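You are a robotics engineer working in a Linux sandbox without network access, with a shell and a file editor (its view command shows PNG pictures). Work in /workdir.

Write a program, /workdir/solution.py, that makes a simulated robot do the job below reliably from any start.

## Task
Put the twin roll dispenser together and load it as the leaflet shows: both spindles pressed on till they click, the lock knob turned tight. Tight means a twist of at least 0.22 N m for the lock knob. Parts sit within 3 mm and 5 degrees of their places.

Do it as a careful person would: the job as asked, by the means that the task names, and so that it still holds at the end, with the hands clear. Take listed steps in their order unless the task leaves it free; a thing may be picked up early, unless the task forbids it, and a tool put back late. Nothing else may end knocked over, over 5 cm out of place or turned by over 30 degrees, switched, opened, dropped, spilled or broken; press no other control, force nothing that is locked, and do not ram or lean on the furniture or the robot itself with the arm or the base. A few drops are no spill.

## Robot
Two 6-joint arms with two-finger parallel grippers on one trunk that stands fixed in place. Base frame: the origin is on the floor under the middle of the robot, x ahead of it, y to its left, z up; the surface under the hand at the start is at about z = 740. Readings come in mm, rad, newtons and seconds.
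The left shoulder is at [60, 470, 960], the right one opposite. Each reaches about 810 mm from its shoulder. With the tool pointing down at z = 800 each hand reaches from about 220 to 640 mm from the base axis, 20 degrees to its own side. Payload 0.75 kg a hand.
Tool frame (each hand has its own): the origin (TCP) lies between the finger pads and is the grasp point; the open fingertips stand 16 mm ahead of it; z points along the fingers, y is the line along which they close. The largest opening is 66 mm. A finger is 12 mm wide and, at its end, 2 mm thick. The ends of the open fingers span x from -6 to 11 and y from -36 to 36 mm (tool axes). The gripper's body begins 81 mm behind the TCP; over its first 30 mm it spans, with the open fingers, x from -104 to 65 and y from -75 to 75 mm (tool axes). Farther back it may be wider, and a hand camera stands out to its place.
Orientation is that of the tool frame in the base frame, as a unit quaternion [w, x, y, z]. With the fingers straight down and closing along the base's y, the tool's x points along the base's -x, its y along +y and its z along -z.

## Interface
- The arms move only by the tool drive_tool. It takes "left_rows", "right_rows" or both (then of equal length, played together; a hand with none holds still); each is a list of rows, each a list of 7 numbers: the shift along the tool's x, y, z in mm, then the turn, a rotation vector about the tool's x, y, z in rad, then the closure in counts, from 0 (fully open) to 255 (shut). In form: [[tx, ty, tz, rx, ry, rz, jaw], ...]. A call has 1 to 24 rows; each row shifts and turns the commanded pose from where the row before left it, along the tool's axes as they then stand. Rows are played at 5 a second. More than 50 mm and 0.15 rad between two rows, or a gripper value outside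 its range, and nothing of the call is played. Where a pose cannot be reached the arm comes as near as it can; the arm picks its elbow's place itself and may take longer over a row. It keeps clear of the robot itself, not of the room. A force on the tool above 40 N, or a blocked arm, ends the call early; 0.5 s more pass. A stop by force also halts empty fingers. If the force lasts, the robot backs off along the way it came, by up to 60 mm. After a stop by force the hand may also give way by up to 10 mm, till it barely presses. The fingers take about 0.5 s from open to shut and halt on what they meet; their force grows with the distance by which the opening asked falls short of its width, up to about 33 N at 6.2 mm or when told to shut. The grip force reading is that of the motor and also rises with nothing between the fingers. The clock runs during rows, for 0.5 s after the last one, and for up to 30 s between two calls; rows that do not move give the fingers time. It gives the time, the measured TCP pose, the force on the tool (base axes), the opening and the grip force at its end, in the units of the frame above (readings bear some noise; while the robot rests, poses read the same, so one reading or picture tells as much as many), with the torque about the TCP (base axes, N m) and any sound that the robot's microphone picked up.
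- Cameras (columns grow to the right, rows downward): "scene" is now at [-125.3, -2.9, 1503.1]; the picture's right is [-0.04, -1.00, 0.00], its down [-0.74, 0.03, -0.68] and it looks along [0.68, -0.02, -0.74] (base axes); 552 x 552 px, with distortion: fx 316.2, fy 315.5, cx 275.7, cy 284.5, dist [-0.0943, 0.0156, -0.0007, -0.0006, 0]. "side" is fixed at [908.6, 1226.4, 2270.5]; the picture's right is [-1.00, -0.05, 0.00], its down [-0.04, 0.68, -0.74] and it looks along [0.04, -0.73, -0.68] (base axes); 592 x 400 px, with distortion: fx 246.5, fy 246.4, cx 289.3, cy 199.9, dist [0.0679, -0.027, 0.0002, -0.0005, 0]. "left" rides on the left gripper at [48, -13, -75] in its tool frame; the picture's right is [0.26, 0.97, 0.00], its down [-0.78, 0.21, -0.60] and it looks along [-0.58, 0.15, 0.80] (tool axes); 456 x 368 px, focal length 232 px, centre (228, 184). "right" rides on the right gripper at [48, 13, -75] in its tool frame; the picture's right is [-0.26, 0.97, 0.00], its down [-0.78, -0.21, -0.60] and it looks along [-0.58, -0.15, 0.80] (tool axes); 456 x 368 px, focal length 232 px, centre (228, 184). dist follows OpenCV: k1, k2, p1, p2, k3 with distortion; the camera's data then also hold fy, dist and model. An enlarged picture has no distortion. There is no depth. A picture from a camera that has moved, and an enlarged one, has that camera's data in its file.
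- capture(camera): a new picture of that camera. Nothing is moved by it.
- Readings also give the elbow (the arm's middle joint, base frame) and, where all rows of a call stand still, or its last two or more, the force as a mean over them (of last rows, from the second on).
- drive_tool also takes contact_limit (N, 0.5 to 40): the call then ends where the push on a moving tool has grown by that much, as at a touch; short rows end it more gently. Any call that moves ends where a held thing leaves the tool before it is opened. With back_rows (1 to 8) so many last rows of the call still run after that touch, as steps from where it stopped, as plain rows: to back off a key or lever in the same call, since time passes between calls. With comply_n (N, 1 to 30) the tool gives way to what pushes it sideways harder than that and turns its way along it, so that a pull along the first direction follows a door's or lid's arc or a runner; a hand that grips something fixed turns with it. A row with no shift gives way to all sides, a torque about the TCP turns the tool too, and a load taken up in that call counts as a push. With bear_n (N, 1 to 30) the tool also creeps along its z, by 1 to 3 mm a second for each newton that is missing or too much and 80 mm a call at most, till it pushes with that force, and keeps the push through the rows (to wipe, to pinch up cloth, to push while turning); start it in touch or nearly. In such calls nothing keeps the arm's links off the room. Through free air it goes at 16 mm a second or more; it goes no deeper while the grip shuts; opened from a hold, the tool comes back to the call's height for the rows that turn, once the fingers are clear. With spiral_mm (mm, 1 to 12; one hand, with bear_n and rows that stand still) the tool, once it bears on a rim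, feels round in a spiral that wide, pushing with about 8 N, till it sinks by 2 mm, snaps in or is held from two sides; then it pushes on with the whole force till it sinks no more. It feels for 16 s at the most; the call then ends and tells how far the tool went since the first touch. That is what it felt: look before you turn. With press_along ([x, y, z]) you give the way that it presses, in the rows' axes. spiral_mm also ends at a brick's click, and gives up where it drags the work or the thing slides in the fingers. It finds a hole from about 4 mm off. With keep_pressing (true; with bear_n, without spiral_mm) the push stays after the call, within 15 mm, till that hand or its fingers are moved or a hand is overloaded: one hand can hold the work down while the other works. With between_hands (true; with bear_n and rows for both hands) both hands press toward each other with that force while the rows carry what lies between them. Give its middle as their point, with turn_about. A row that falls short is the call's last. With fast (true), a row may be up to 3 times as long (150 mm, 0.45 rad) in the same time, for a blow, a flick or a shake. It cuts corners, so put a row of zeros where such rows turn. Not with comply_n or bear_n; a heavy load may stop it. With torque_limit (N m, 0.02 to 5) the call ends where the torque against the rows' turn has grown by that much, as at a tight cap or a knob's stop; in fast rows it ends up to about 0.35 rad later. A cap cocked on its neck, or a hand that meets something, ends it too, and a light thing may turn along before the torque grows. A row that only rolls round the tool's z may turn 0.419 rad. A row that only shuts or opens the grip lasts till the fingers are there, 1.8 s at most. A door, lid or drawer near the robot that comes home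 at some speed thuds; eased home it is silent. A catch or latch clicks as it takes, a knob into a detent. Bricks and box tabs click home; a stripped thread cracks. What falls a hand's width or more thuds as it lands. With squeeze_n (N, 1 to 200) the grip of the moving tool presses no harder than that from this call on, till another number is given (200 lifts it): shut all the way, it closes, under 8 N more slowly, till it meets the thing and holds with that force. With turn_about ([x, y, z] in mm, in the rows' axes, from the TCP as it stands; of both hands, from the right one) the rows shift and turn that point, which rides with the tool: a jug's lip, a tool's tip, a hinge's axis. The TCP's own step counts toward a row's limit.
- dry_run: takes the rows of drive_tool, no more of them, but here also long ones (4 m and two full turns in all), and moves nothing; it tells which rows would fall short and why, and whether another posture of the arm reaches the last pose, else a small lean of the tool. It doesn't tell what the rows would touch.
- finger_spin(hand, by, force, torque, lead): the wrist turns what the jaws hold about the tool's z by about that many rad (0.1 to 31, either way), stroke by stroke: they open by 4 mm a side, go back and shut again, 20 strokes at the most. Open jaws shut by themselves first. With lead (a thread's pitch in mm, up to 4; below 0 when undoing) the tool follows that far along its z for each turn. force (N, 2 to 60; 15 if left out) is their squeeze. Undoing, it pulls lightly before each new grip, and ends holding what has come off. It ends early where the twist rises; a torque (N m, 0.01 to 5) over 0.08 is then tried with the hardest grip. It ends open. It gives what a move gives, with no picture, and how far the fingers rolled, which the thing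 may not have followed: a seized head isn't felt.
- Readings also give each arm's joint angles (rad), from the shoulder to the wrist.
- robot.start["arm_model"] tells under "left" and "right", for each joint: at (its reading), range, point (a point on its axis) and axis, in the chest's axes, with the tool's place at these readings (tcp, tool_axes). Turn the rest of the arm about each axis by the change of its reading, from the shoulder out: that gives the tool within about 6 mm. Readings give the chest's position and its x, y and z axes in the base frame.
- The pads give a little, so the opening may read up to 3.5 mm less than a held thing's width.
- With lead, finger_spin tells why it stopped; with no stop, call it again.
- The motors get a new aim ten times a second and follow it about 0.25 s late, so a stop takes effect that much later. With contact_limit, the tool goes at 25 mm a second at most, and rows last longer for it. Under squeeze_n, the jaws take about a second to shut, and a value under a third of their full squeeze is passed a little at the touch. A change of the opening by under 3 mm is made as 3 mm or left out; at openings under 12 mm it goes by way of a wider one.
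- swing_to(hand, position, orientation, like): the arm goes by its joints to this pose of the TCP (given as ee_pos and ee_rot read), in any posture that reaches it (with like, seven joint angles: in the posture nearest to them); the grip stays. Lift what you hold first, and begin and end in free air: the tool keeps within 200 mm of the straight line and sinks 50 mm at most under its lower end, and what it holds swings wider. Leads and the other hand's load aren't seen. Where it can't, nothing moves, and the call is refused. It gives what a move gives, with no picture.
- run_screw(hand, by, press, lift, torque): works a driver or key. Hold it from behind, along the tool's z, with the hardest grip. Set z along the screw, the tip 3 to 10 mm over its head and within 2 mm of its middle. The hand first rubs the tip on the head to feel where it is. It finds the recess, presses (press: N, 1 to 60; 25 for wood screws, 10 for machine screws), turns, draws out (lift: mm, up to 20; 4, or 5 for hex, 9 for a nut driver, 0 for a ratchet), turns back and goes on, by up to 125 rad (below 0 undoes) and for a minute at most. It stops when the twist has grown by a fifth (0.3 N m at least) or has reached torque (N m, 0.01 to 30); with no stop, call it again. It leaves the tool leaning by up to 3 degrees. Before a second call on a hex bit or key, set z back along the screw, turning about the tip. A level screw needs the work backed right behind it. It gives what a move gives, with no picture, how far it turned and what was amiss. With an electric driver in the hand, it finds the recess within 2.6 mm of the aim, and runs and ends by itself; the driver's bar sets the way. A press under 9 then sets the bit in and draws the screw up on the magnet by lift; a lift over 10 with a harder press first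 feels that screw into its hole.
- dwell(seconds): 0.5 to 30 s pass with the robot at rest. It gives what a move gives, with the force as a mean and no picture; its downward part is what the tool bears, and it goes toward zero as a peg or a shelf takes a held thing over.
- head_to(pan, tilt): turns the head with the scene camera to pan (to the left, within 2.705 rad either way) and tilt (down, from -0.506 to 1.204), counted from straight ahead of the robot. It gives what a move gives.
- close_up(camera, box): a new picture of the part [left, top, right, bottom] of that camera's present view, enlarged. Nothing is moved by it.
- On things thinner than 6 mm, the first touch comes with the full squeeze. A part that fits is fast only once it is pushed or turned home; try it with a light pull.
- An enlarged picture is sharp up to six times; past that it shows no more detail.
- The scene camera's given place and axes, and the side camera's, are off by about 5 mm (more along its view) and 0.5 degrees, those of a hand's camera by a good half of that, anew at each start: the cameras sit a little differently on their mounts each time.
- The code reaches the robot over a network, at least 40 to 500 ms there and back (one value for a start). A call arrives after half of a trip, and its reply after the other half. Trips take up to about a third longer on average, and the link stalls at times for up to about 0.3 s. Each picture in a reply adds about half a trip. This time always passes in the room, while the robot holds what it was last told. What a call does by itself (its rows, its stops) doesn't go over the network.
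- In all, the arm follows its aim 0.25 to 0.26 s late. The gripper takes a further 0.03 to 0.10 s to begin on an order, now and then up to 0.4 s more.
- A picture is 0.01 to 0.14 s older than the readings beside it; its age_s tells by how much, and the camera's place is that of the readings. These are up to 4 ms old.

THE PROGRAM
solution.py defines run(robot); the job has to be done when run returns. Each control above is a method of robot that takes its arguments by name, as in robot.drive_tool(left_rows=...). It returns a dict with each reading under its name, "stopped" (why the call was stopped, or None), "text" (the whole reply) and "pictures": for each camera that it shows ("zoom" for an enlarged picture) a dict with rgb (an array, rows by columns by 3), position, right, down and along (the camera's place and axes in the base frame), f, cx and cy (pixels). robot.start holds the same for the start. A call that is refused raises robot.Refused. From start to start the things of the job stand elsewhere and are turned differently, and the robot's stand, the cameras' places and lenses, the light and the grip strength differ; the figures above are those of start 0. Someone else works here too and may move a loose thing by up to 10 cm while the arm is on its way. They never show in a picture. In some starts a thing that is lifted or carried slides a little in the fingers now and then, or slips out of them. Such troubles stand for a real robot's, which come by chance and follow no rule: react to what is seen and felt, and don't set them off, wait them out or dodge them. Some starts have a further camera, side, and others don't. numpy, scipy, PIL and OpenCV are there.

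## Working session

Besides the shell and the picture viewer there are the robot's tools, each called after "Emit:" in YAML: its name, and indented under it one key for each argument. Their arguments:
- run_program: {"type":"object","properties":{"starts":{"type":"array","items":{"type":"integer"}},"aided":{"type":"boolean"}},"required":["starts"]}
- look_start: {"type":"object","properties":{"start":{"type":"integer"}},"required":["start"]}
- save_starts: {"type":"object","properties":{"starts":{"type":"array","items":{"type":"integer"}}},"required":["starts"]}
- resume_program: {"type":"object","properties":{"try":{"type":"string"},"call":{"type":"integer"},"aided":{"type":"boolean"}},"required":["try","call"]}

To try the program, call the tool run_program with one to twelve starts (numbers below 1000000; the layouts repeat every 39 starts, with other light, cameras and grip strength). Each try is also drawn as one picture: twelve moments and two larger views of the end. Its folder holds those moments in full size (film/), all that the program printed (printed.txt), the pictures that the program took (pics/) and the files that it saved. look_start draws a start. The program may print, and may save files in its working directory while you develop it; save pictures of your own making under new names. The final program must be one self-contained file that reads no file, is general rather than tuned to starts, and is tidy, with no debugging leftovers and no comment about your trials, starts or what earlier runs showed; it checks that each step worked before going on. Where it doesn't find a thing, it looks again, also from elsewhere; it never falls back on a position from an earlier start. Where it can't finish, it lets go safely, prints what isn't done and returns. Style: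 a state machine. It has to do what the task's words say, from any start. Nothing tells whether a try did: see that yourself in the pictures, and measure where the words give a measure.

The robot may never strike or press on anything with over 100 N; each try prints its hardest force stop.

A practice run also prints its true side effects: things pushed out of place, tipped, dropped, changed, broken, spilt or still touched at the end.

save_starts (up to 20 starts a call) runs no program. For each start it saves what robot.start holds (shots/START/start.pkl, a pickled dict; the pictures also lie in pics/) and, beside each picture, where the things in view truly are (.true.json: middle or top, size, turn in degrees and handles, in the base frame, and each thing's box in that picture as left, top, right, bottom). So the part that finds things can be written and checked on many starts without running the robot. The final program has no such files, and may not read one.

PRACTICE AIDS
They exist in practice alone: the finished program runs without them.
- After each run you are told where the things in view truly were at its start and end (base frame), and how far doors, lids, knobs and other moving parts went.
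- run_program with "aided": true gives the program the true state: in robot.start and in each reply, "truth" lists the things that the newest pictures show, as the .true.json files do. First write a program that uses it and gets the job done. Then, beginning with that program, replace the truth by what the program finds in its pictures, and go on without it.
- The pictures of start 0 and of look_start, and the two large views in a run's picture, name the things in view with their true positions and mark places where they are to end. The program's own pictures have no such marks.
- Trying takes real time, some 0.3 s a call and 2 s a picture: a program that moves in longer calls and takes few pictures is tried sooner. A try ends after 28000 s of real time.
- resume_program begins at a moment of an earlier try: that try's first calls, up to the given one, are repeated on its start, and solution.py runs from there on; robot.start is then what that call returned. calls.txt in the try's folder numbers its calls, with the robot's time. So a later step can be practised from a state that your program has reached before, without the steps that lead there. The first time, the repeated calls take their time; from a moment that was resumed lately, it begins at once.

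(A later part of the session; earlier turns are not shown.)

```bash
cd /workdir && cat src/50_bench.py; for s in 5 6; do grep -h -E "STATE|lost" runs/068_start$s/trace.txt | cut -c1-60; done
```

```text
# -------------------------------------------------------------------- bench

IN_BLOCK = [(inverse(SHUTTER.rests[0]), BLOCK.solids[0])]
IN_SLOT = np.array([6, 0.7, 0, 0.02, 0.003, 0.01])
PARTS = (COVER, ROLL, ROLL, SHUTTER, PLATE, SPINDLE, SPINDLE, RING, RING, KNOB)
CELL = 3.0


def disc(radius):
    return cv2.getStructuringElement(cv2.MORPH_ELLIPSE, (2 * int(radius) + 1,) * 2)


class Relief:
    """Heights over the bench, widened by a margin."""

    SHAPE = tuple(int(size / CELL) for size in BenchMap.SHAPE)

    def __init__(self, ground, bodies, margin):
        heights = ground
        for pose, solid in bodies:
            points = carry(pose, solid.points)
            layer = np.zeros_like(heights)
            hull = cv2.convexHull(np.int32(16 * self.cells(points)[:, ::-1]))
            heights = np.maximum(heights, cv2.fillConvexPoly(layer, hull, float(points[:, 2].max()), shift=4))
        self.heights, self.margin = cv2.dilate(heights, disc(margin / CELL)), margin

    @staticmethod
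    def cells(points):
        return (points[..., :2] - BenchMap.ORIGIN) / CELL

    @classmethod
    def places(cls):
        return np.moveaxis(np.indices(cls.SHAPE), 0, -1) * CELL + BenchMap.ORIGIN

    @classmethod
    def lookup(cls, grid, points):
        cells = np.clip(np.rint(cls.cells(points)).astype(int), 0, np.subtract(cls.SHAPE, 1))
        return grid[cells[..., 0], cells[..., 1]]

    def depth(self, poses, points):
        """For each pose, how deep the deepest of the points that it carries lies under the relief."""
        depths = [np.zeros(0)]
        for first in range(0, len(poses), 200):
            carried = carry(poses[first:first + 200], points)
            depths.append((self.lookup(self.heights, carried) - carried[..., 2]).max(-1))
        return np.concatenate(depths)


# The heights of the robot's own deck, and the same with the gap that the robot keeps to it.
PLATFORM = np.float32(840 * (Relief.places()[..., 0] < 176))
KEEP_OUT = Relief(np.float32(850 * (Relief.places()[..., 0] < 190)), [], 0)


class Bench:
    """What stands where: the parts, the block, and the heights of all else."""

    def __init__(self):
        self.things, self.dropped = [], set()
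        self.ground = np.full(Relief.SHAPE, TABLE, np.float32)
        self.top = np.zeros(Relief.SHAPE, bool)
        self.bare = np.zeros(Relief.SHAPE, bool)

    def all(self, shape):
        return [thing for thing in self.things if thing.shape is shape]

    def one(self, shape):
        return next(iter(self.all(shape)), None)

    def loose(self, shape):
        return [thing for thing in self.all(shape) if not isinstance(thing.carrier, Thing)]

    def astray(self, thing):
        """Whether a thing lies loose on the plate."""
        plate = self.one(PLATE)
        return bool(plate) and thing.shape not in (PLATE, BLOCK) and not thing.carrier and overlap(thing, plate)

    def others(self, thing):
        """Everything but a thing and what rides on it."""
        return [other for other in self.things if thing not in (other, other.carrier)]

    def with_riders(self, thing):
        return bodies_of(other for other in self.things if thing in (other, other.carrier))

    def mass(self, thing):
        return sum(other.shape.mass for other in self.things if thing in (other, other.carrier))

    def drop(self, thing):
        """Take a thing to have fallen off its carrier onto the bench below."""
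        self.dropped.add(thing.shape)
        thing.put_on(None)
        rest = thing.shape.rests[0]
        thing.pose = shift(*thing.pose[:2, 3], TABLE) @ turn(Z, heading(thing.pose @ inverse(rest))) @ rest

    def relief(self, margin, *without):
        standing = [thing for thing in self.things if not isinstance(thing.carrier, Hand)
                    and thing not in without and thing.carrier not in without]
        return Relief(np.maximum(self.ground, PLATFORM), bodies_of(standing), margin)

    def missing(self):
        shapes = list(PARTS)
        for thing in self.things:
            if thing.shape in shapes:
                shapes.remove(thing.shape)
        return shapes

    def outline_top(self, view):
        """Find the bench's near and side edges in the map, around the large patches that have just the wood's tone."""
        x, y = np.moveaxis(Relief.places(), -1, 0)
        rgb = sample(view, cv2.blur(view.rgb, (5, 5)), np.dstack([x, y, np.full(x.shape, TABLE)]))
        wood = (abs(tones(rgb) - np.median(tones(rgb)[looks_wooden(rgb)], 0)) < (0.07, 0.105, 0.7)).all(2) & (x < 700)
        _, patches = cv2.connectedComponents(cv2.morphologyEx(np.uint8(wood), cv2.MORPH_OPEN, disc(1)))
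        wood = (patches > 0) & (np.bincount(patches.ravel())[patches] * CELL ** 2 > 70000)
        along, across = x[wood.sum(1) * CELL > 500], y[:, wood.sum(0) * CELL > 90]
        if not along.size:
            raise Trouble("the bench does not show")
        self.top = (x > along.min() + 3) & (y > across.min() + 10) & (y < across.max() - 10)

    def region(self, view):
        """Pixels of a view in which parts may show."""
        rays = view.rays(np.moveaxis(np.indices(view.size[::-1]), 0, -1)[..., ::-1])
        spots = hit_level(view.eye, rays, TABLE + 15)
        return Relief.lookup(self.top, spots + (15, 0, 0)) & (rays[..., 2] < -0.3) & (spots[..., 0] < 830)

    def map_the_rest(self, view):
        """Note where the bench is bare, and how high anything unknown may be.

        What is hidden counts as bare if no part is missing and nothing unknown stands near it.
        """
        wood = sum(view.colours[key] for key in ("wood", "shade", BLOCK)) > 0.4
        known = cv2.dilate(silhouette(view, view.robot + bodies_of(self.things)), disc(6)) > 0
        strange = cv2.morphologyEx(np.uint8(~wood & ~known & view.rgb.any(2)), cv2.MORPH_OPEN, disc(7))
        maybe = cv2.morphologyEx(np.uint8(strange | known), cv2.MORPH_CLOSE, disc(12))
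        places = np.dstack([Relief.places(), np.full(Relief.SHAPE, TABLE)])
        standing = (sample(view, strange, places) > 0) & self.top
        hidden = sample(view, np.uint8(known), places) > 0
        if not self.missing():
            hidden &= cv2.dilate(np.uint8(standing), disc(100 / CELL)) > 0
        self.bare = ~standing & self.top & (self.bare | ~hidden)
        for thing in self.things:
            if not isinstance(thing.carrier, Hand):
                self.bare |= Relief(np.zeros_like(self.ground), thing.bodies, 9).heights > 0
        ground = np.full(Relief.SHAPE, TABLE, np.float32)
        for height in range(20, 320, 20):
            ground[standing] = TABLE + height
            standing &= sample(view, maybe, places + [0, 0, height]) > 0
        self.ground = np.where(hidden & ~self.bare, np.maximum(self.ground, ground), ground)

    def hiding(self, thing):
        return bodies_of(other for other in self.things if other is not thing)

    def mark(self, thing):
        """What shows best where a thing stands: the cover once it is on the plate, else the thing itself."""
        return next((cover for cover in self.all(COVER) if cover.carrier is thing), thing)

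    def track(self, thing, views, enough=SURE):
        """Refit a standing thing if that is sure enough; gives how sure it is to be there, or None if it is hidden."""
        before = thing.pose
        if thing.shape is SHUTTER:
            if not self.astray(thing):
                block = self.one(BLOCK)
                fit(block, views, self.hiding(block), ON_BENCH / 4, reaches=(5, 3, 2))
                middle = block.pose @ SHUTTER.rests[0]
                thing.pose = middle @ shift((inverse(middle) @ before)[0, 3])
            score = judge(thing, views, self.hiding(thing), IN_SLOT, frame=thing.pose)
        elif self.astray(thing):
            score = judge(thing, views, self.hiding(thing), ASTRAY / 2)
        else:
            mark = self.mark(thing)
            seen = Thing(mark.shape, mark.pose)
            score = judge(seen, views, self.hiding(mark))
            if score and mark.shape is PLATE:
                # The plate's near edge allows a second, poorer fit a little beyond the true one.
                nearer = Thing(PLATE, shift(-2.5) @ seen.pose)
                if (other := judge(nearer, views, self.hiding(mark), reaches=(2, 1.5)) or 0) > score + 0.02:
                    score, seen = other, nearer
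            thing.pose = seen.pose @ inverse(mark.pose) @ before
        if score is None or score < enough:
            thing.pose = before
        return score

    def reorient(self, thing, views):
        """Turn a thing by half if the views suit that better; gives by how much they favour the way it then has."""
        ways = [Thing(thing.shape, thing.pose), half_turn(thing)]
        scores = [judge(way, views, self.hiding(thing)) or 0 for way in ways]
        if scores[1] > max(scores[0], SURE) + 0.02:
            thing.pose = half_turn(thing).pose
        return abs(scores[0] - scores[1]) * (max(scores) > SURE)

    def find_over(self, part, views, highest):
        """A part as it shows on the plate, where it is taken to be or caught up to some height above; else None."""
        fits = []
        for height, tilt in itertools.product(np.arange(0, highest, 9), (0, -10, 10) if part.shape is SHUTTER else (0,)):
            seen = Thing(part.shape, shift(z=height) @ part.pose @ turn(Y, tilt * DEG))
            score = judge(seen, views, self.hiding(part), ON_PEG * (1, 1, 1, 1 + 3 * (part.shape is SHUTTER), 1, 1), frame=seen.pose)
            fits.append(((score or 0) - 0.1 * bool(height or tilt), seen))
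        score, seen = max(fits, key=lambda entry: entry[0])
        return seen if score > 0.35 else None

    def update(self, view):
        """Bring all that is known up to date with a map of the bench."""
        for thing in [thing for thing in self.things if not thing.carrier and thing.shape is not BLOCK]:
            score = self.track(thing, [view])
            if score is None:
                continue
            if thing.shape is PLATE:
                self.find_plate_again(view, score)
            elif score < SURE or thing.shape in (COVER, SPINDLE) and self.better_fit(thing, view, score):
                self.things.remove(thing)
            elif thing.shape is SPINDLE and thing.mishaps:
                self.reorient(thing, [view])
        self.search(view)
        self.map_the_rest(view)

    def better_fit(self, thing, view, score):
        """A long thing that was shifted lengthwise still half fits its old place; gives it as it fits much better, or None."""
        mark = self.mark(thing)
        riders = bodies_of(other for other in self.things if other.carrier is mark)
        return score < PLAIN and find(view, mark.shape, self.others(thing), self.region(view),
                                      [(inverse(mark.pose) @ pose, solid) for pose, solid in riders],
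                                      least=max(score + 0.12, SURE))

    def find_plate_again(self, view, score):
        """If the plate was shifted, find it with all that is on it."""
        plate = self.one(PLATE)
        mark, found = self.mark(plate), self.better_fit(plate, view, score)
        if found:
            if self.mass(plate) > PLATE.mass and abs(wrap(heading(found.pose) - heading(mark.pose))) > np.pi / 2:
                found = half_turn(found)
            plate.pose = shift(z=mark.pose[2, 3] - TABLE) @ found.pose @ inverse(mark.pose) @ plate.pose
            self.track(plate, [view])
        elif score < FAINT:
            raise Trouble("the back plate does not show")

    def search(self, view):
        """Look in a view for the parts that are missing."""
        region = self.region(view)
        for shape in self.missing():
            thing = find(view, shape, self.things, region, IN_BLOCK if shape is SHUTTER else (),
                         self.one(PLATE) if shape in self.dropped - {SHUTTER} else None)
            if thing and shape is SHUTTER:
                self.things = self.others(self.one(BLOCK)) if self.one(BLOCK) else self.things
                self.things.append(Thing(BLOCK, thing.pose @ IN_BLOCK[0][0]))
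                thing.companions = []
            if thing:
                self.things.append(thing)
STATE [ 322. -423.  751.] 0
STATE [ 366. -648.  754.] 42
STATE [ 375. -721.   11.] 180
STATE [ 311. -280.  751.] 0
STATE [ 450. -656.  758.] 90
STATE [ 398. -655.  758.] 90
STATE [ 413. -663.  758.] 90
STATE [ 417. -694.  758.] 90
STATE [ -806. -1887.    18.] 90
```

```bash
cd /workdir && cat src/10_base.py src/20_view.py src/25_calib.py
```

```text
"""Put the twin roll dispenser together and load it as its leaflet shows.

The program is a state machine (see Job). It calibrates the cameras and the
arms on the grain of the bench, finds the parts, carries the back plate to a
spot within good reach and then fits the spindles, brake rings, rolls, shutter,
cover and lock knob. Every step is checked before the next one begins.

Lengths are in mm and angles in rad. A pose is a 4 x 4 matrix in the base frame.
"""
import contextlib
import functools
import itertools
import re
from dataclasses import dataclass, field

import cv2
import numpy as np
from scipy.ndimage import gaussian_filter1d
from scipy.optimize import least_squares
from scipy.spatial import ConvexHull
from scipy.spatial.transform import Rotation

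TABLE = 740.0
DEG = np.pi / 180
X, Y, Z = 0, 1, 2


# ----------------------------------------------------------------- geometry

def turn(axis, angle):
    """Pose(s) turned about a coordinate axis."""
    angle = np.asarray(angle, float)
    pose = np.zeros(angle.shape + (4, 4))
    i, j = (axis + 1) % 3, (axis + 2) % 3
    pose[..., axis, axis] = pose[..., 3, 3] = 1
    pose[..., i, i] = pose[..., j, j] = np.cos(angle)
    pose[..., j, i] = np.sin(angle)
    pose[..., i, j] = -np.sin(angle)
    return pose


def shift(x=0.0, y=0.0, z=0.0):
    """Pose(s) shifted without a turn."""
    offset = np.stack(np.broadcast_arrays(x, y, z), -1)
    pose = np.broadcast_to(np.eye(4), offset.shape[:-1] + (4, 4)).copy()
    pose[..., :3, 3] = offset
    return pose


def make_pose(rotation, position):
    pose = np.eye(4)
    pose[:3, :3], pose[:3, 3] = rotation, position
    return pose


def nudge(step):
    """Pose from a shift and a rotation vector."""
    return make_pose(cv2.Rodrigues(np.asarray(step[3:], float))[0], step[:3])


def as_step(pose):
    """Shift and rotation vector of a pose."""
    return np.r_[pose[:3, 3], Rotation.from_matrix(pose[:3, :3]).as_rotvec()]


def inverse(pose):
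    return np.linalg.inv(pose)


def carry(pose, points):
    """Points (n, 3) taken along by pose(s)."""
    return points @ np.swapaxes(pose[..., :3, :3], -1, -2) + pose[..., None, :3, 3]


def length(vectors):
    return np.linalg.norm(vectors, axis=-1)


def unit(vectors):
    return vectors / np.maximum(length(vectors), 1e-9)[..., None]


def heading(pose):
    return np.arctan2(pose[..., 1, 0], pose[..., 0, 0])


def lean(pose):
    """Angle between a pose's z axis and the vertical."""
    return np.arccos(np.clip(pose[..., 2, 2], -1, 1))


def lies(pose):
    return 45 * DEG < lean(pose) < 135 * DEG


def wrap(angle):
    return (angle + np.pi) % (2 * np.pi) - np.pi


def pointing(yaw, pitch=0.0, roll=0.0):
    """Tool attitude: fingers down, leaning by pitch toward yaw, rolled about themselves."""
    return turn(Z, yaw) @ turn(Y, np.pi - np.asarray(pitch)) @ turn(Z, roll)


# --------------------------------------------------------------- kinematics

SIDES = {"left": -1.0, "right": 1.0}
UPPER_ARM = (59.55, 300.0)
FOREARM = 300.0
HAND = 199.7
JOINT_LOW = np.array([-1.5, -1.2, 0.47, -2.2, 0.26, -2.85])
JOINT_HIGH = np.array([1.5, 1.2, 2.75, 2.2, 2.10, 2.85])


def shoulder(side):
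    return np.array([60.0, -470.0 * SIDES[side], 960.0])


def link_poses(side, q):
    """Poses of the six links, each at its joint, and of the tool."""
    q, sign = np.asarray(q, float), SIDES[side]
    waist = shift(*shoulder(side)) @ turn(Z, sign * q[..., 0])
    upper = waist @ turn(Y, q[..., 1])
    elbow = upper @ shift(UPPER_ARM[0], 0, UPPER_ARM[1]) @ turn(Y, q[..., 2])
    fore = elbow @ shift(z=FOREARM) @ turn(Z, sign * q[..., 3])
    wrist = fore @ turn(Y, q[..., 4])
    hand = wrist @ turn(Z, sign * q[..., 5])
    return waist, upper, elbow, fore, wrist, hand, hand @ shift(z=HAND)


def tool_pose(side, q):
    return link_poses(side, q)[-1]


def joints_for(side, pose):
    """Elbow-up joint angles for tool pose(s); nan where the arm is too short."""
    sign = SIDES[side]
    wrist = pose[..., :3, 3] - HAND * pose[..., :3, 2] - shoulder(side)
    azimuth = np.arctan2(wrist[..., 1], wrist[..., 0])
    radius = length(wrist[..., :2])
    upper, crook = np.hypot(*UPPER_ARM), np.arctan2(*UPPER_ARM)
    cosine = (length(wrist) ** 2 - upper ** 2 - FOREARM ** 2) / (2 * upper * FOREARM)
    bend = np.arccos(np.where(abs(cosine) <= 1, cosine, np.nan))
    q1 = (np.arctan2(radius, wrist[..., 2]) - crook
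          - np.arctan2(FOREARM * np.sin(bend), upper + FOREARM * np.cos(bend)))
    rest = turn(Y, -(q1 + bend + crook)) @ turn(Z, -azimuth) @ pose
    return np.stack([sign * azimuth, q1, bend + crook,
                     sign * np.arctan2(rest[..., 1, 2], rest[..., 0, 2]),
                     np.arccos(np.clip(rest[..., 2, 2], -1, 1)),
                     sign * np.arctan2(rest[..., 2, 1], -rest[..., 2, 0])], -1)


def within_limits(q, slack=0.0):
    return ((q >= JOINT_LOW - slack) & (q <= JOINT_HIGH + slack)).all(-1)


def strain(q):
    """How awkward postures are: 0 well inside the joints' limits, inf beyond them."""
    room = np.minimum(q - JOINT_LOW, JOINT_HIGH - q)
    cost = np.square(np.maximum(1 - room / 0.35, 0)).sum(-1) + 0.15 * q[..., 3] ** 2
    cost += 25 * np.maximum(0.85 - q[..., 2], 0) ** 2
    return np.where(within_limits(q), cost, np.inf)


# -------------------------------------------------------------------- views

WOOD_TONE = np.array([0.17, -0.25])


def picture_pose(picture):
    """The camera's pose as the robot gives it: x right, y down, z along the view."""
    u, _, v = np.linalg.svd(np.array([picture["right"], picture["down"], picture["along"]]).T)
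    return make_pose(u @ v, picture["position"])


class View:
    """An undistorted picture together with its camera's pose and the robot's own bodies as they then stood."""

    def __init__(self, camera, picture, pose):
        self.camera, self.pose = camera, pose
        self.rgb = np.ascontiguousarray(picture["rgb"][..., :3])
        self.f = picture["f"]
        self.centre = np.array([picture["cx"], picture["cy"]]) - 0.5
        self.size = np.array(self.rgb.shape[1::-1])
        self.colours, self.robot = None, []

    @property
    def eye(self):
        return self.pose[:3, 3]

    def local(self, points):
        return (points - self.eye) @ self.pose[:3, :3]

    def project(self, points):
        local = self.local(points)
        return self.f * local[..., :2] / np.maximum(local[..., 2:], 1e-3) + self.centre

    def shows(self, pixels, border=0):
        return ((pixels >= border) & (pixels <= self.size - 1 - border)).all(-1)

    def rays(self, pixels):
        flat = (pixels - self.centre) / self.f
        return np.concatenate([flat, np.ones_like(flat[..., :1])], -1) @ self.pose[:3, :3].T

    def adjust(self, pixels, points):
        """Move the camera until some points show at some pixels."""
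        start = self.pose

        def misses(step):
            self.pose = start @ nudge(step)
            return (self.project(points) - pixels).ravel()

        misses(least_squares(misses, np.zeros(6), loss="soft_l1", f_scale=0.3,
                             x_scale=[1, 1, 1, 0.005, 0.005, 0.005]).x)


def hit_level(eye, rays, height):
    return eye + rays * (height - eye[2]) / rays[..., 2:]


def tones(rgb):
    """Colours as ln(red / green), ln(blue / green) and ln(brightness)."""
    level = np.log(rgb.astype(np.float32) + 4)
    return np.dstack([np.minimum(level[..., 0] - level[..., 1], 0.9),
                      np.maximum(level[..., 2] - level[..., 1], -1.3),
                      np.log(rgb.mean(2, dtype=np.float32) + 4)])


def white_balance(view):
    """Factors for red, green and blue that give the wood, the colour that prevails on the bench, its usual tone."""
    x, y = np.mgrid[330:700:12, -650:650:12].reshape(2, -1)
    pixels = view.project(np.c_[x, y, np.full(len(x), TABLE)])
    columns, rows = pixels[view.shows(pixels)].round().astype(int).T
    tone = tones(cv2.blur(view.rgb, (3, 3)))[rows, columns]
    tone = tone[tone[:, 2] > tone[:, 2].mean() - 0.5, :2]
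    alike = (abs(tone - tone[:, None]) < (0.04, 0.06)).all(2)
    red, blue = WOOD_TONE - np.median(tone[alike[alike.sum(1).argmax()]], 0)
    return np.exp(np.array([red, 0, blue]) - max(red, 0, blue))


def looks_wooden(rgb):
    return cv2.inRange(cv2.cvtColor(rgb, cv2.COLOR_RGB2HSV), (9, 45, 35), (28, 185, 255)) > 0


class BenchMap:
    """The bench top seen from above at 1 mm a pixel; rows run along x, columns along y."""

    ORIGIN = np.array([150.0, -850.0])
    SHAPE = (800, 1700)
    PATCH = 18

    def __init__(self, views):
        self.rgb = np.zeros(self.SHAPE + (3,), np.uint8)
        self.seen = np.zeros(self.SHAPE, bool)
        grain, wood = np.zeros(self.SHAPE, np.float32), np.zeros(self.SHAPE, bool)
        for view in views:
            rgb, seen = self.flatten(view)
            new = seen & ~self.seen
            view_grain, view_wood = self.grain_of(rgb, seen)
            self.rgb[new], grain[new], wood[new] = rgb[new], view_grain[new], view_wood[new]
            self.seen |= seen
        self.grain, self.wood = grain, wood
        eye = views[0].eye
        cx, cy = (eye[:2] - self.ORIGIN)[::-1] + 0.5
        self.view = View("scene", {"rgb": self.rgb, "f": eye[2] - TABLE, "cx": cx, "cy": cy},
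                         make_pose([[0, 1, 0], [1, 0, 0], [0, 0, -1]], eye))

    @classmethod
    def flatten(cls, view):
        """A view thrown onto the bench top, and where it reaches."""
        lens = np.array([[view.f, 0, view.centre[0]], [0, view.f, view.centre[1]], [0, 0, 1]])
        corner = np.r_[cls.ORIGIN, TABLE] - view.eye
        warp = lens @ view.pose[:3, :3].T @ np.c_[[0, 1, 0], [1, 0, 0], corner]
        size, flags = cls.SHAPE[::-1], cv2.WARP_INVERSE_MAP
        rgb = cv2.warpPerspective(view.rgb, warp, size, flags=flags | cv2.INTER_LINEAR)
        inner = np.pad(np.ones(view.size[::-1] - 6, np.uint8), 3)
        seen = cv2.warpPerspective(inner, warp, size, flags=flags | cv2.INTER_NEAREST) > 0
        rows, columns = np.ogrid[:cls.SHAPE[0], :cls.SHAPE[1]]
        return rgb, seen & (warp[2, 0] * columns + warp[2, 1] * rows + warp[2, 2] > 0)

    @staticmethod
    def grain_of(rgb, seen):
        """Fine brightness pattern of the bare wood, and where bare wood shows."""
        wood = (looks_wooden(cv2.blur(rgb, (3, 3))) & seen).astype(np.uint8)
        square = np.ones((5, 5), np.uint8)
        wood = cv2.erode(cv2.morphologyEx(wood, cv2.MORPH_CLOSE, square), square)
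        weight = wood.astype(np.float32)
        level = np.log(rgb.sum(2, dtype=np.float32) + 10) * weight
        fine, coarse = (cv2.GaussianBlur(level, (0, 0), s) / (cv2.GaussianBlur(weight, (0, 0), s) + 1e-6)
                        for s in (1.0, 4.0))
        return (fine - coarse) * weight, wood > 0

    def match(self, view, reach, least):
        """Pixels of a view and the bench points that they show, found by the grain; None if too few agree."""
        grain, wood = self.grain_of(*self.flatten(view))
        half, edge = self.PATCH, self.PATCH + reach
        whole = cv2.blur(wood.astype(np.float32), (2 * half + 1,) * 2) > 0.95
        spots = np.argwhere(whole[edge:-edge:12, edge:-edge:12]) * 12 + edge
        ground = np.c_[spots + self.ORIGIN, np.full(len(spots), TABLE)]
        spots = spots[length(ground - view.eye) < 2.0 * (view.eye[2] - TABLE)]
        shown, found = [], []
        for row, column in spots[::len(spots) // 160 + 1]:
            score = cv2.matchTemplate(
                self.grain[row - edge:row + edge + 1, column - edge:column + edge + 1],
                grain[row - half:row + half + 1, column - half:column + half + 1], cv2.TM_CCOEFF_NORMED)
            i, j = np.unravel_index(score.argmax(), score.shape)
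            if score[i, j] > 0.55 and 0 < min(i, j) and max(i, j) < 2 * reach:
                offset = [i + peak_offset(*score[i - 1:i + 2, j]), j + peak_offset(*score[i, j - 1:j + 2])]
                shown.append([row, column])
                found.append(np.add([row, column], offset) - reach)
        if len(shown) < least:
            return None
        shown, found = np.array(shown, float), np.array(found)
        _, agree = cv2.findHomography(shown, found, cv2.RANSAC, 1.0 + reach / 30)
        if agree is None or agree.sum() < least:
            return None
        shown, found = (np.c_[p + self.ORIGIN, np.full(len(p), TABLE)][agree.ravel() > 0]
                        for p in (shown, found))
        return view.project(shown), found

    def locate(self, view):
        """Correct a view's pose by the grain, from coarse to fine; gives the matches, or None."""
        given, pivot = view.pose, shift(*view.eye)
        for yaw in (0, 7, -7, 14, -14):
            view.pose = pivot @ turn(Z, yaw * DEG) @ inverse(pivot) @ given
            for reach, least in ((90, 20), (20, 35), (5, 40), (3, 40)):
                matches = self.match(view, reach, least)
                if matches is None:
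                    break
                view.adjust(*matches)
            else:
                return matches
        return None


def peak_offset(before, top, after):
    """Where a parabola through three samples peaks, from the middle one."""
    return 0.5 * (before - after) / np.minimum(before - 2 * top + after, -1e-9)


# -------------------------------------------------------------- calibration

class Calibration:
    """How far the cameras and the arms truly are from where they are read.

    The scene camera has a pose error. Each arm has a mount error, an offset in
    each joint and a pose error of its camera. All of them are fitted to the
    bench grain as the hand cameras see it from several postures.
    """

    SCENE_SPREAD = np.array([4, 4, 6, 0.008, 0.008, 0.008])
    ARM_SPREAD = np.array([4, 4, 4, 0.008, 0.008, 1e-4,
                           0.02, 0.015, 0.015, 0.04, 0.04, 0.04,
                           2.5, 2.5, 2.5, 0.004, 0.004, 0.004])

    def __init__(self):
        self.sightings = []
        self.adopt(np.zeros(42))

    def adopt(self, values):
        self.values = values
        self.scene = nudge(values[:6] * self.SCENE_SPREAD)
        self.mount, self.offsets, self.camera = {}, {}, {}
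        for side, part in zip(SIDES, values[6:].reshape(2, -1) * self.ARM_SPREAD):
            place = shift(*shoulder(side))
            self.mount[side] = place @ nudge(part[:6]) @ inverse(place)
            self.offsets[side] = part[6:12]
            self.camera[side] = nudge(part[12:])

    def tool(self, side, q):
        """True tool pose(s) at read joint angles."""
        return self.mount[side] @ tool_pose(side, q + self.offsets[side])

    def joints(self, side, pose):
        """Joint readings at which the tool truly has this pose."""
        return joints_for(side, inverse(self.mount[side]) @ pose) - self.offsets[side]

    def camera_pose(self, camera, given, q=None):
        """True pose of a camera whose pose is given as read."""
        if camera == "scene":
            return given @ self.scene
        return self.tool(camera, q) @ inverse(tool_pose(camera, q)) @ given @ self.camera[camera]

    def add(self, view, given, q, matches, scene_pose):
        """Note the grain matches of a hand view against a map drawn from scene_pose."""
        pixels, points = (m[::len(m) // 50 + 1] for m in matches)
        self.sightings.append((view.camera, q, inverse(tool_pose(view.camera, q)) @ given,
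                               (pixels - view.centre) / view.f, carry(inverse(scene_pose), points)))

    def knows(self, side):
        return sum(sighting[0] == side for sighting in self.sightings) >= 6

    def solve(self, scene_given):
        """Fit all errors to the sightings."""
        def misses(values):
            self.adopt(values)
            scene = self.camera_pose("scene", scene_given)
            out = [values]
            for side, q, on_tool, flat, rays in self.sightings:
                points = hit_level(scene[:3, 3], rays @ scene[:3, :3].T, TABLE)
                local = carry(inverse(self.tool(side, q) @ on_tool @ self.camera[side]), points)
                out.append(((local[:, :2] / local[:, 2:] - flat) * 500).ravel())
            return np.concatenate(out)

        fit = least_squares(misses, self.values, max_nfev=5)
        self.adopt(least_squares(misses, fit.x, loss="soft_l1", f_scale=2.0, max_nfev=4).x)
```

```bash
cd /workdir && cat src/45_vision.py; awk 'length>120 {print FILENAME": "FNR": "length}' src/*; cat build.py
```

```text
# ------------------------------------------------------------------- vision

# The tones of all things, counted from that of the wood: the mean, then the spread.
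COLOURS = (
    ("wood", (0, 0, -0.1), (0.05, 0.08, 0.4)),
    ("shade", (0.08, -0.12, -0.5), (0.08, 0.14, 0.4)),
    (PLATE, (-0.18, 0.25, 0.4), (0.04, 0.06, 0.28)),
    (SPINDLE, (-0.21, 0.32, -0.2), (0.05, 0.07, 0.28)),
    (RING, (0.55, -0.4, 0.0), (0.15, 0.25, 0.45)),
    (ROLL, (-0.04, 0.29, 0.3), (0.06, 0.06, 0.35)),
    (SHUTTER, (0.03, -0.85, 0.0), (0.1, 0.2, 0.45)),
    (SHUTTER, (-0.04, -0.35, 0.35), (0.06, 0.15, 0.2)),
    (BLOCK, (0.15, -0.25, -0.2), (0.07, 0.12, 0.35)),
    (COVER, (-0.55, 0.6, 0.0), (0.18, 0.15, 0.4)),
    (KNOB, (-0.14, 0.27, -1.1), (0.08, 0.1, 0.35)),
)
# Scores of a fit: beyond doubt, good enough, and too poor for the thing to be there.
PLAIN, SURE, FAINT = 0.7, 0.5, 0.3
ON_BENCH = np.array([20, 20, 0, 0, 0, 0.3])
ASTRAY = np.array([20, 20, 4, 0.08, 0.08, 0.3])
ON_PEG = np.array([0.5, 0.5, 5, 0.01, 0.01, 0.005])
ON_POST = np.array([2, 2, 2, 0, 0, 0.1])
IN_HAND = np.array([3, 0.5, 3, 0.01, 0.08, 0.01])


def sort_colours(view, on_bench, wood_tones):
    """Give a view the chance of each colour at each pixel. wood_tones keeps each camera's wood, as seen on the bench."""
    rgb = cv2.GaussianBlur(view.rgb, (0, 0), 0.8)
    tone, wood = tones(rgb), looks_wooden(rgb) & on_bench
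    if wood.mean() > 0.15 or view.camera not in wood_tones:
        wood_tones[view.camera] = np.percentile(tone[wood], (50, 70), axis=0)[(0, 0, 1), (0, 1, 2)] - (0, 0, 0.05)
    tone -= wood_tones[view.camera]
    chances = {}
    for key, mean, spread in COLOURS:
        distance = np.square((tone - np.float32(mean)) / np.float32(spread)).sum(2)
        chances[key] = chances.get(key, 0) + (1 + distance / 6) ** -5
    total = sum(chances.values()) + 1e-3
    view.colours = {key: value / total for key, value in chances.items()}
    # In shade a thing takes on the next darker grey, and with a sheen the next lighter one.
    grey, black = view.colours[SPINDLE], view.colours[KNOB]
    view.colours.update({PLATE: view.colours[PLATE] + 0.8 * grey, SPINDLE: grey + 0.45 * black, KNOB: black + 0.6 * grey})
    return view


def sample(view, image, points):
    """An image's values where a grid of points shows."""
    pixels = view.project(points).astype(np.float32)
    return cv2.remap(image, pixels[..., 0], pixels[..., 1], cv2.INTER_LINEAR, borderMode=cv2.BORDER_REPLICATE)


def first_hit(view, bodies, points):
    """How far in front of each point its line of sight meets a body; -inf if it meets none."""
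    rays = unit(points - view.eye)
    entry = np.full(len(points), np.inf)
    for pose, solid in bodies:
        entry = np.minimum(entry, solid.entry((view.eye - pose[:3, 3]) @ pose[:3, :3], rays @ pose[:3, :3]))
    return length(points - view.eye) - entry


def silhouette(view, bodies):
    mask = np.zeros(view.size[::-1], np.uint8)
    for pose, solid in bodies:
        pixels = np.clip(view.project(carry(pose, solid.points)), -1e4, 1e4)
        cv2.fillConvexPoly(mask, cv2.convexHull(pixels.round().astype(np.int32)), 1)
    return mask


def outline(view, thing, hiding, spacing=2.0):
    """Points on a thing's visible edges, the way out of it across the line of sight, and which are of holes.

    Some bodies and the robot hide what is behind them, unless hiding is None.
    """
    loops = []
    for pose, solid in thing.bodies:
        corners = carry(pose, solid.points)
        rays = unit(corners - view.eye)
        ahead = unit(rays.mean(0))
        across = unit(np.cross(ahead, [0.3, 0.5, 0.8]))
        flat = rays @ np.c_[across, np.cross(ahead, across)] / np.maximum(rays @ ahead, 0.02)[:, None]
        loops.append((corners[cv2.convexHull(np.float32(flat * 500), returnPoints=False)[:, 0]], False))
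    for hole in thing.shape.holes:
        mouth = carry(thing.pose, hole)
        if unit(np.cross(mouth[1] - mouth[0], mouth[2] - mouth[1])) @ unit(view.eye - mouth[0]) > 0.3:
            loops.append((mouth, True))
    parts = [(*along_loop(loop, spacing), hole) for loop, hole in loops]
    points, directions = (np.vstack([part[i] for part in parts]) for i in (0, 1))
    holes = np.concatenate([np.full(len(part[0]), part[2]) for part in parts])
    outward = unit(np.cross(directions, points - view.eye))
    own = first_hit(view, thing.bodies, points + outward * ~holes[:, None])
    keep = np.where(holes, own < 1, np.isinf(own)) & (view.local(points)[:, 2] > 20)
    keep &= view.shows(view.project(points), 3)
    hiding = [] if hiding is None else [*hiding, *view.robot]
    hiding += [(thing.pose @ pose, solid) for pose, solid in thing.companions]
    for step in (-1.5, 1.5):
        keep[keep] = first_hit(view, hiding, points[keep] + step * outward[keep]) < 1
    return points[keep], outward[keep], holes[keep]


def find_edges(view, shape, points, outward, holes, reach):
    """How far out the true edge lies from each outline point, and how clear it is (0 to 1)."""
    pixel = np.median(view.local(points)[:, 2]) / view.f
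    step = max(pixel / 2, reach / 20)
    rim = int(np.ceil(max(2 * pixel, reach / 4, 0.8) / step))
    count = int(np.ceil(reach / step)) + rim
    offsets = np.arange(-count, count + 1) * step
    lines = points[:, None] + offsets[:, None] * outward[:, None]
    aside = unit(np.cross(outward, points - view.eye))[:, None] * max(pixel, 0.6)
    image = view.rgb.astype(np.float32)
    colour = sum(sample(view, image, lines + side * aside) for side in (-1, 0, 1)) / 3
    colour = gaussian_filter1d(colour, 1.2, axis=1)
    own = gaussian_filter1d(sample(view, view.colours[shape], lines), rim / 3, axis=1)
    here, inside, outside = slice(rim, -rim), slice(0, -2 * rim), slice(2 * rim, None)
    slope = length(np.gradient(colour, axis=1))[:, here]
    level = colour.mean(2) + 20
    contrast = length(colour[:, inside] - colour[:, outside]) / (level[:, inside] + level[:, outside])
    fitting = np.where(holes[:, None], np.clip(3 * np.log(level[:, inside] / level[:, outside]), 0, 1),
                       (0.2 + own[:, inside]) * (1.2 - own[:, outside]) / 1.44)
    peaks = (slope >= np.roll(slope, 1, 1)) & (slope >= np.roll(slope, -1, 1))
    merit = (peaks * np.sqrt(slope) * fitting * np.exp(-(offsets[here] / reach) ** 2))[:, 1:-1]
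    row, best = np.arange(len(points)), merit.argmax(1) + 1
    fine = np.clip(peak_offset(*(slope[row, best + k] for k in (-1, 0, 1))), -0.5, 0.5)
    clear = np.minimum(contrast[row, best] / 0.15, 1) * np.minimum(2 * fitting[row, best], 1) * peaks[row, best]
    return offsets[here][best] + fine * step, clear, np.full(len(points), np.hypot(0.25, 0.4 * pixel))


def fit(thing, views, hiding, spread, frame=None, reaches=(8, 4, 2, 1.5)):
    """Move a thing until its outline lies on the edges in the views.

    spread tells how far it may be shifted and turned in the axes of frame (by
    default the base axes at its middle). Gives the share of the visible outline
    that lies on an edge, and that outline's length.
    """
    frame = shift(*thing.middle) if frame is None else frame
    moved, before = np.zeros(6), thing.pose
    for reach in reaches:
        rows, found = [], []
        for view in views:
            points, outward, holes = outline(view, thing, hiding)
            if len(points) >= 5:
                found.append(find_edges(view, thing.shape, points, outward, holes, reach))
                normals = outward @ frame[:3, :3]
                rows.append(np.c_[normals, np.cross(carry(inverse(frame), points), normals)] * spread)
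        if not rows:
            return 0.0, 0.0
        rows, (misses, clear, noise) = np.vstack(rows), np.hstack(found)
        step = np.zeros(6)
        for scale in (2, 1, 0.5, 0.25, 0.25):
            left = (misses - rows @ step) / np.maximum(scale * reach, 1.5 * noise)
            weight = 0.15 * clear / (noise * (1 + left ** 2)) ** 2
            step = np.linalg.solve(rows.T * weight @ rows + np.eye(6), rows.T * weight @ misses - moved)
        moved += step
        thing.pose = frame @ nudge(step * spread) @ inverse(frame) @ thing.pose
    if not thing.shape.period:
        thing.pose = thing.pose @ turn(Z, -heading(inverse(before) @ thing.pose))
    on_edge = abs(misses - rows @ step) < 2.2 * noise
    return float((np.minimum(2 * clear, 1) * on_edge).mean()), 2.0 * len(misses)


def likeness(views, thing, hiding):
    """How well colours and dark holes bear out a thing's outline: 1 at best, 0 for no sign of it."""
    marks = []
    for view in views:
        points, outward, holes = outline(view, thing, hiding)
        if len(points):
            pairs = points[:, None] + outward[:, None] * np.array([[-1.7], [2.2]])
            own = sample(view, view.colours[thing.shape], pairs)
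            level = np.log(sample(view, view.rgb, pairs).mean(2) + 10)
            marks += [(own[:, 0] - own[:, 1])[~holes], np.clip(4 * (level[:, 0] - level[:, 1]), 0, 1)[holes]]
    return float(np.concatenate(marks).mean()) if marks else 0.0


def coverage(view, thing):
    """How much of a thing's colour lies within its silhouette."""
    return float((view.colours[thing.shape] * silhouette(view, thing.bodies)).sum())


def guesses(view, shape, companions, seed):
    """For each way of resting, the thing near a seed point that the colours suit best."""
    size = shape.high - shape.low
    margin = np.clip(size[:2].max() / 14, 3, 10)
    steps = np.arange(-size[:2].max() / 3 - 8, size[:2].max() / 3 + 8, margin * 0.8)
    shifts = np.stack(np.meshgrid(steps, steps, [0]), -1).reshape(-1, 3)
    colour = cv2.GaussianBlur(view.colours[shape], (0, 0), 0.3 * margin * view.f / length(seed - view.eye))
    for rest in shape.rests:
        period = shape.period if abs(rest[2, 2]) > 0.5 else 2 * np.pi
        middle = carry(rest, shape.middle[None])[0]
        place = hit_level(view.eye, seed - view.eye, TABLE + min(middle[2], 10 if shape is PLATE else 60))
        ranked = []
        for yaw in np.arange(0, period + 1e-3, 2.4 * margin / size.max()):
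            thing = Thing(shape, shift(*place[:2], TABLE) @ turn(Z, yaw) @ rest, companions)
            points, outward, holes = outline(view, thing, None, size.max() / 16)
            if (~holes).sum() > 8:
                inside, outside = (sample(view, colour, (points + side * margin * outward)[~holes] + shifts[:, None])
                                   for side in (-0.7, 0.7))
                scores = (inside - outside).mean(1)
                thing.pose = shift(*shifts[scores.argmax()]) @ thing.pose
                ranked.append((scores.max(), thing))
        if ranked:
            yield max(ranked, key=lambda entry: entry[0])[1]


def half_turn(thing):
    pivot = shift(*thing.middle)
    return Thing(thing.shape, pivot @ turn(Z, np.pi) @ inverse(pivot) @ thing.pose, thing.companions)


def two_ways(thing):
    """Whether a thing differs from itself turned by half on the bench."""
    return thing.shape.period > np.pi or lies(thing.pose)


def judge(thing, views, hiding, spread=ON_BENCH, **options):
    """Fit a thing to the views; gives how sure it is to be there (0 to 1), or None if too little of it shows."""
    support, seen = fit(thing, views, hiding, spread, **options)
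    if seen < 0.5 * length(thing.shape.high - thing.shape.low):
        return None
    return (support + likeness(views, thing, hiding)) / 2


def find(view, shape, known, region, companions=(), tray=None, least=SURE):
    """Look in a region (a mask) of a view for one more thing of a shape, with a least score; gives it or None.

    It stands in none of the known things, except that it may lie in a tray.
    """
    taken = silhouette(view, view.robot + bodies_of(thing for thing in known if thing.shape is not PLATE))
    mask = np.uint8((view.colours[shape] > 0.5) & region & (cv2.dilate(taken, np.ones((5, 5))) == 0))
    hiding = bodies_of(known)
    radius = length(shape.high - shape.low) / 2
    best, best_score = None, least
    for _ in range(8):
        depth = cv2.distanceTransform(np.pad(mask, 1), cv2.DIST_L2, 3)[1:-1, 1:-1]
        if depth.max() < 2.5 or best and best_score > PLAIN:
            break
        peak = np.array(np.unravel_index(depth.argmax(), depth.shape)[::-1])
        span = radius * view.f / view.local(hit_level(view.eye, view.rays(peak), TABLE))[2]
        core = np.argwhere(depth > 0.45 * depth.max())[:, ::-1]
        seed = core[length(core - peak) <= span].mean(0)
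        for spot in (seed, peak):
            cv2.circle(mask, tuple(int(value) for value in spot), int(0.7 * span) + 3, 0, -1)
        for guess in guesses(view, shape, companions, hit_level(view.eye, view.rays(seed), TABLE)):
            spread = ON_BENCH
            if tray and overlap(guess, tray):
                sight = view.eye - guess.middle
                guess.pose, spread = shift(*FLOOR * sight / sight[2]) @ guess.pose, ASTRAY
            for thing in [guess, half_turn(guess)] if two_ways(guess) else [guess]:
                score = judge(thing, [view], hiding, spread, reaches=(radius / 10 + 3, 5, 3, 2)) or 0
                score *= min(1, len(outline(view, thing, hiding)[0]) / (1.2 * radius))
                if score > best_score and not any(overlap(thing, other) for other in known if other is not tray):
                    best, best_score = thing, score
    return best


def overlap(one, other):
    """Whether two things on the bench would stand in each other."""
    if {one.shape, other.shape} == {SHUTTER, BLOCK}:
        return False
    hulls = [cv2.convexHull(np.float32(thing.points[:, :2])) for thing in (one, other)]
    return cv2.intersectConvexConvex(*hulls)[0] > 0.25 * min(map(cv2.contourArea, hulls))
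src/30_hand.py: 86: 122
src/45_vision.py: 29: 121
src/45_vision.py: 43: 122
src/50_bench.py: 194: 121
src/50_bench.py: 196: 133
src/50_bench.py: 217: 127
src/60_plan.py: 132: 123
src/60_plan.py: 144: 127
src/60_plan.py: 154: 124
src/60_plan.py: 174: 122
src/60_plan.py: 184: 125
src/60_plan.py: 370: 125
src/60_plan.py: 451: 128
src/70_job.py: 161: 121
src/70_job.py: 209: 121
src/70_job.py: 213: 128
import glob,sys
src=''.join(open(f).read() for f in sorted(glob.glob('/workdir/src/*.py')))
if __name__=='__main__':
    extra=''.join('\n\n'+open(f).read() for f in sys.argv[1:])
    open('/workdir/solution.py','w').write(src+extra)
```

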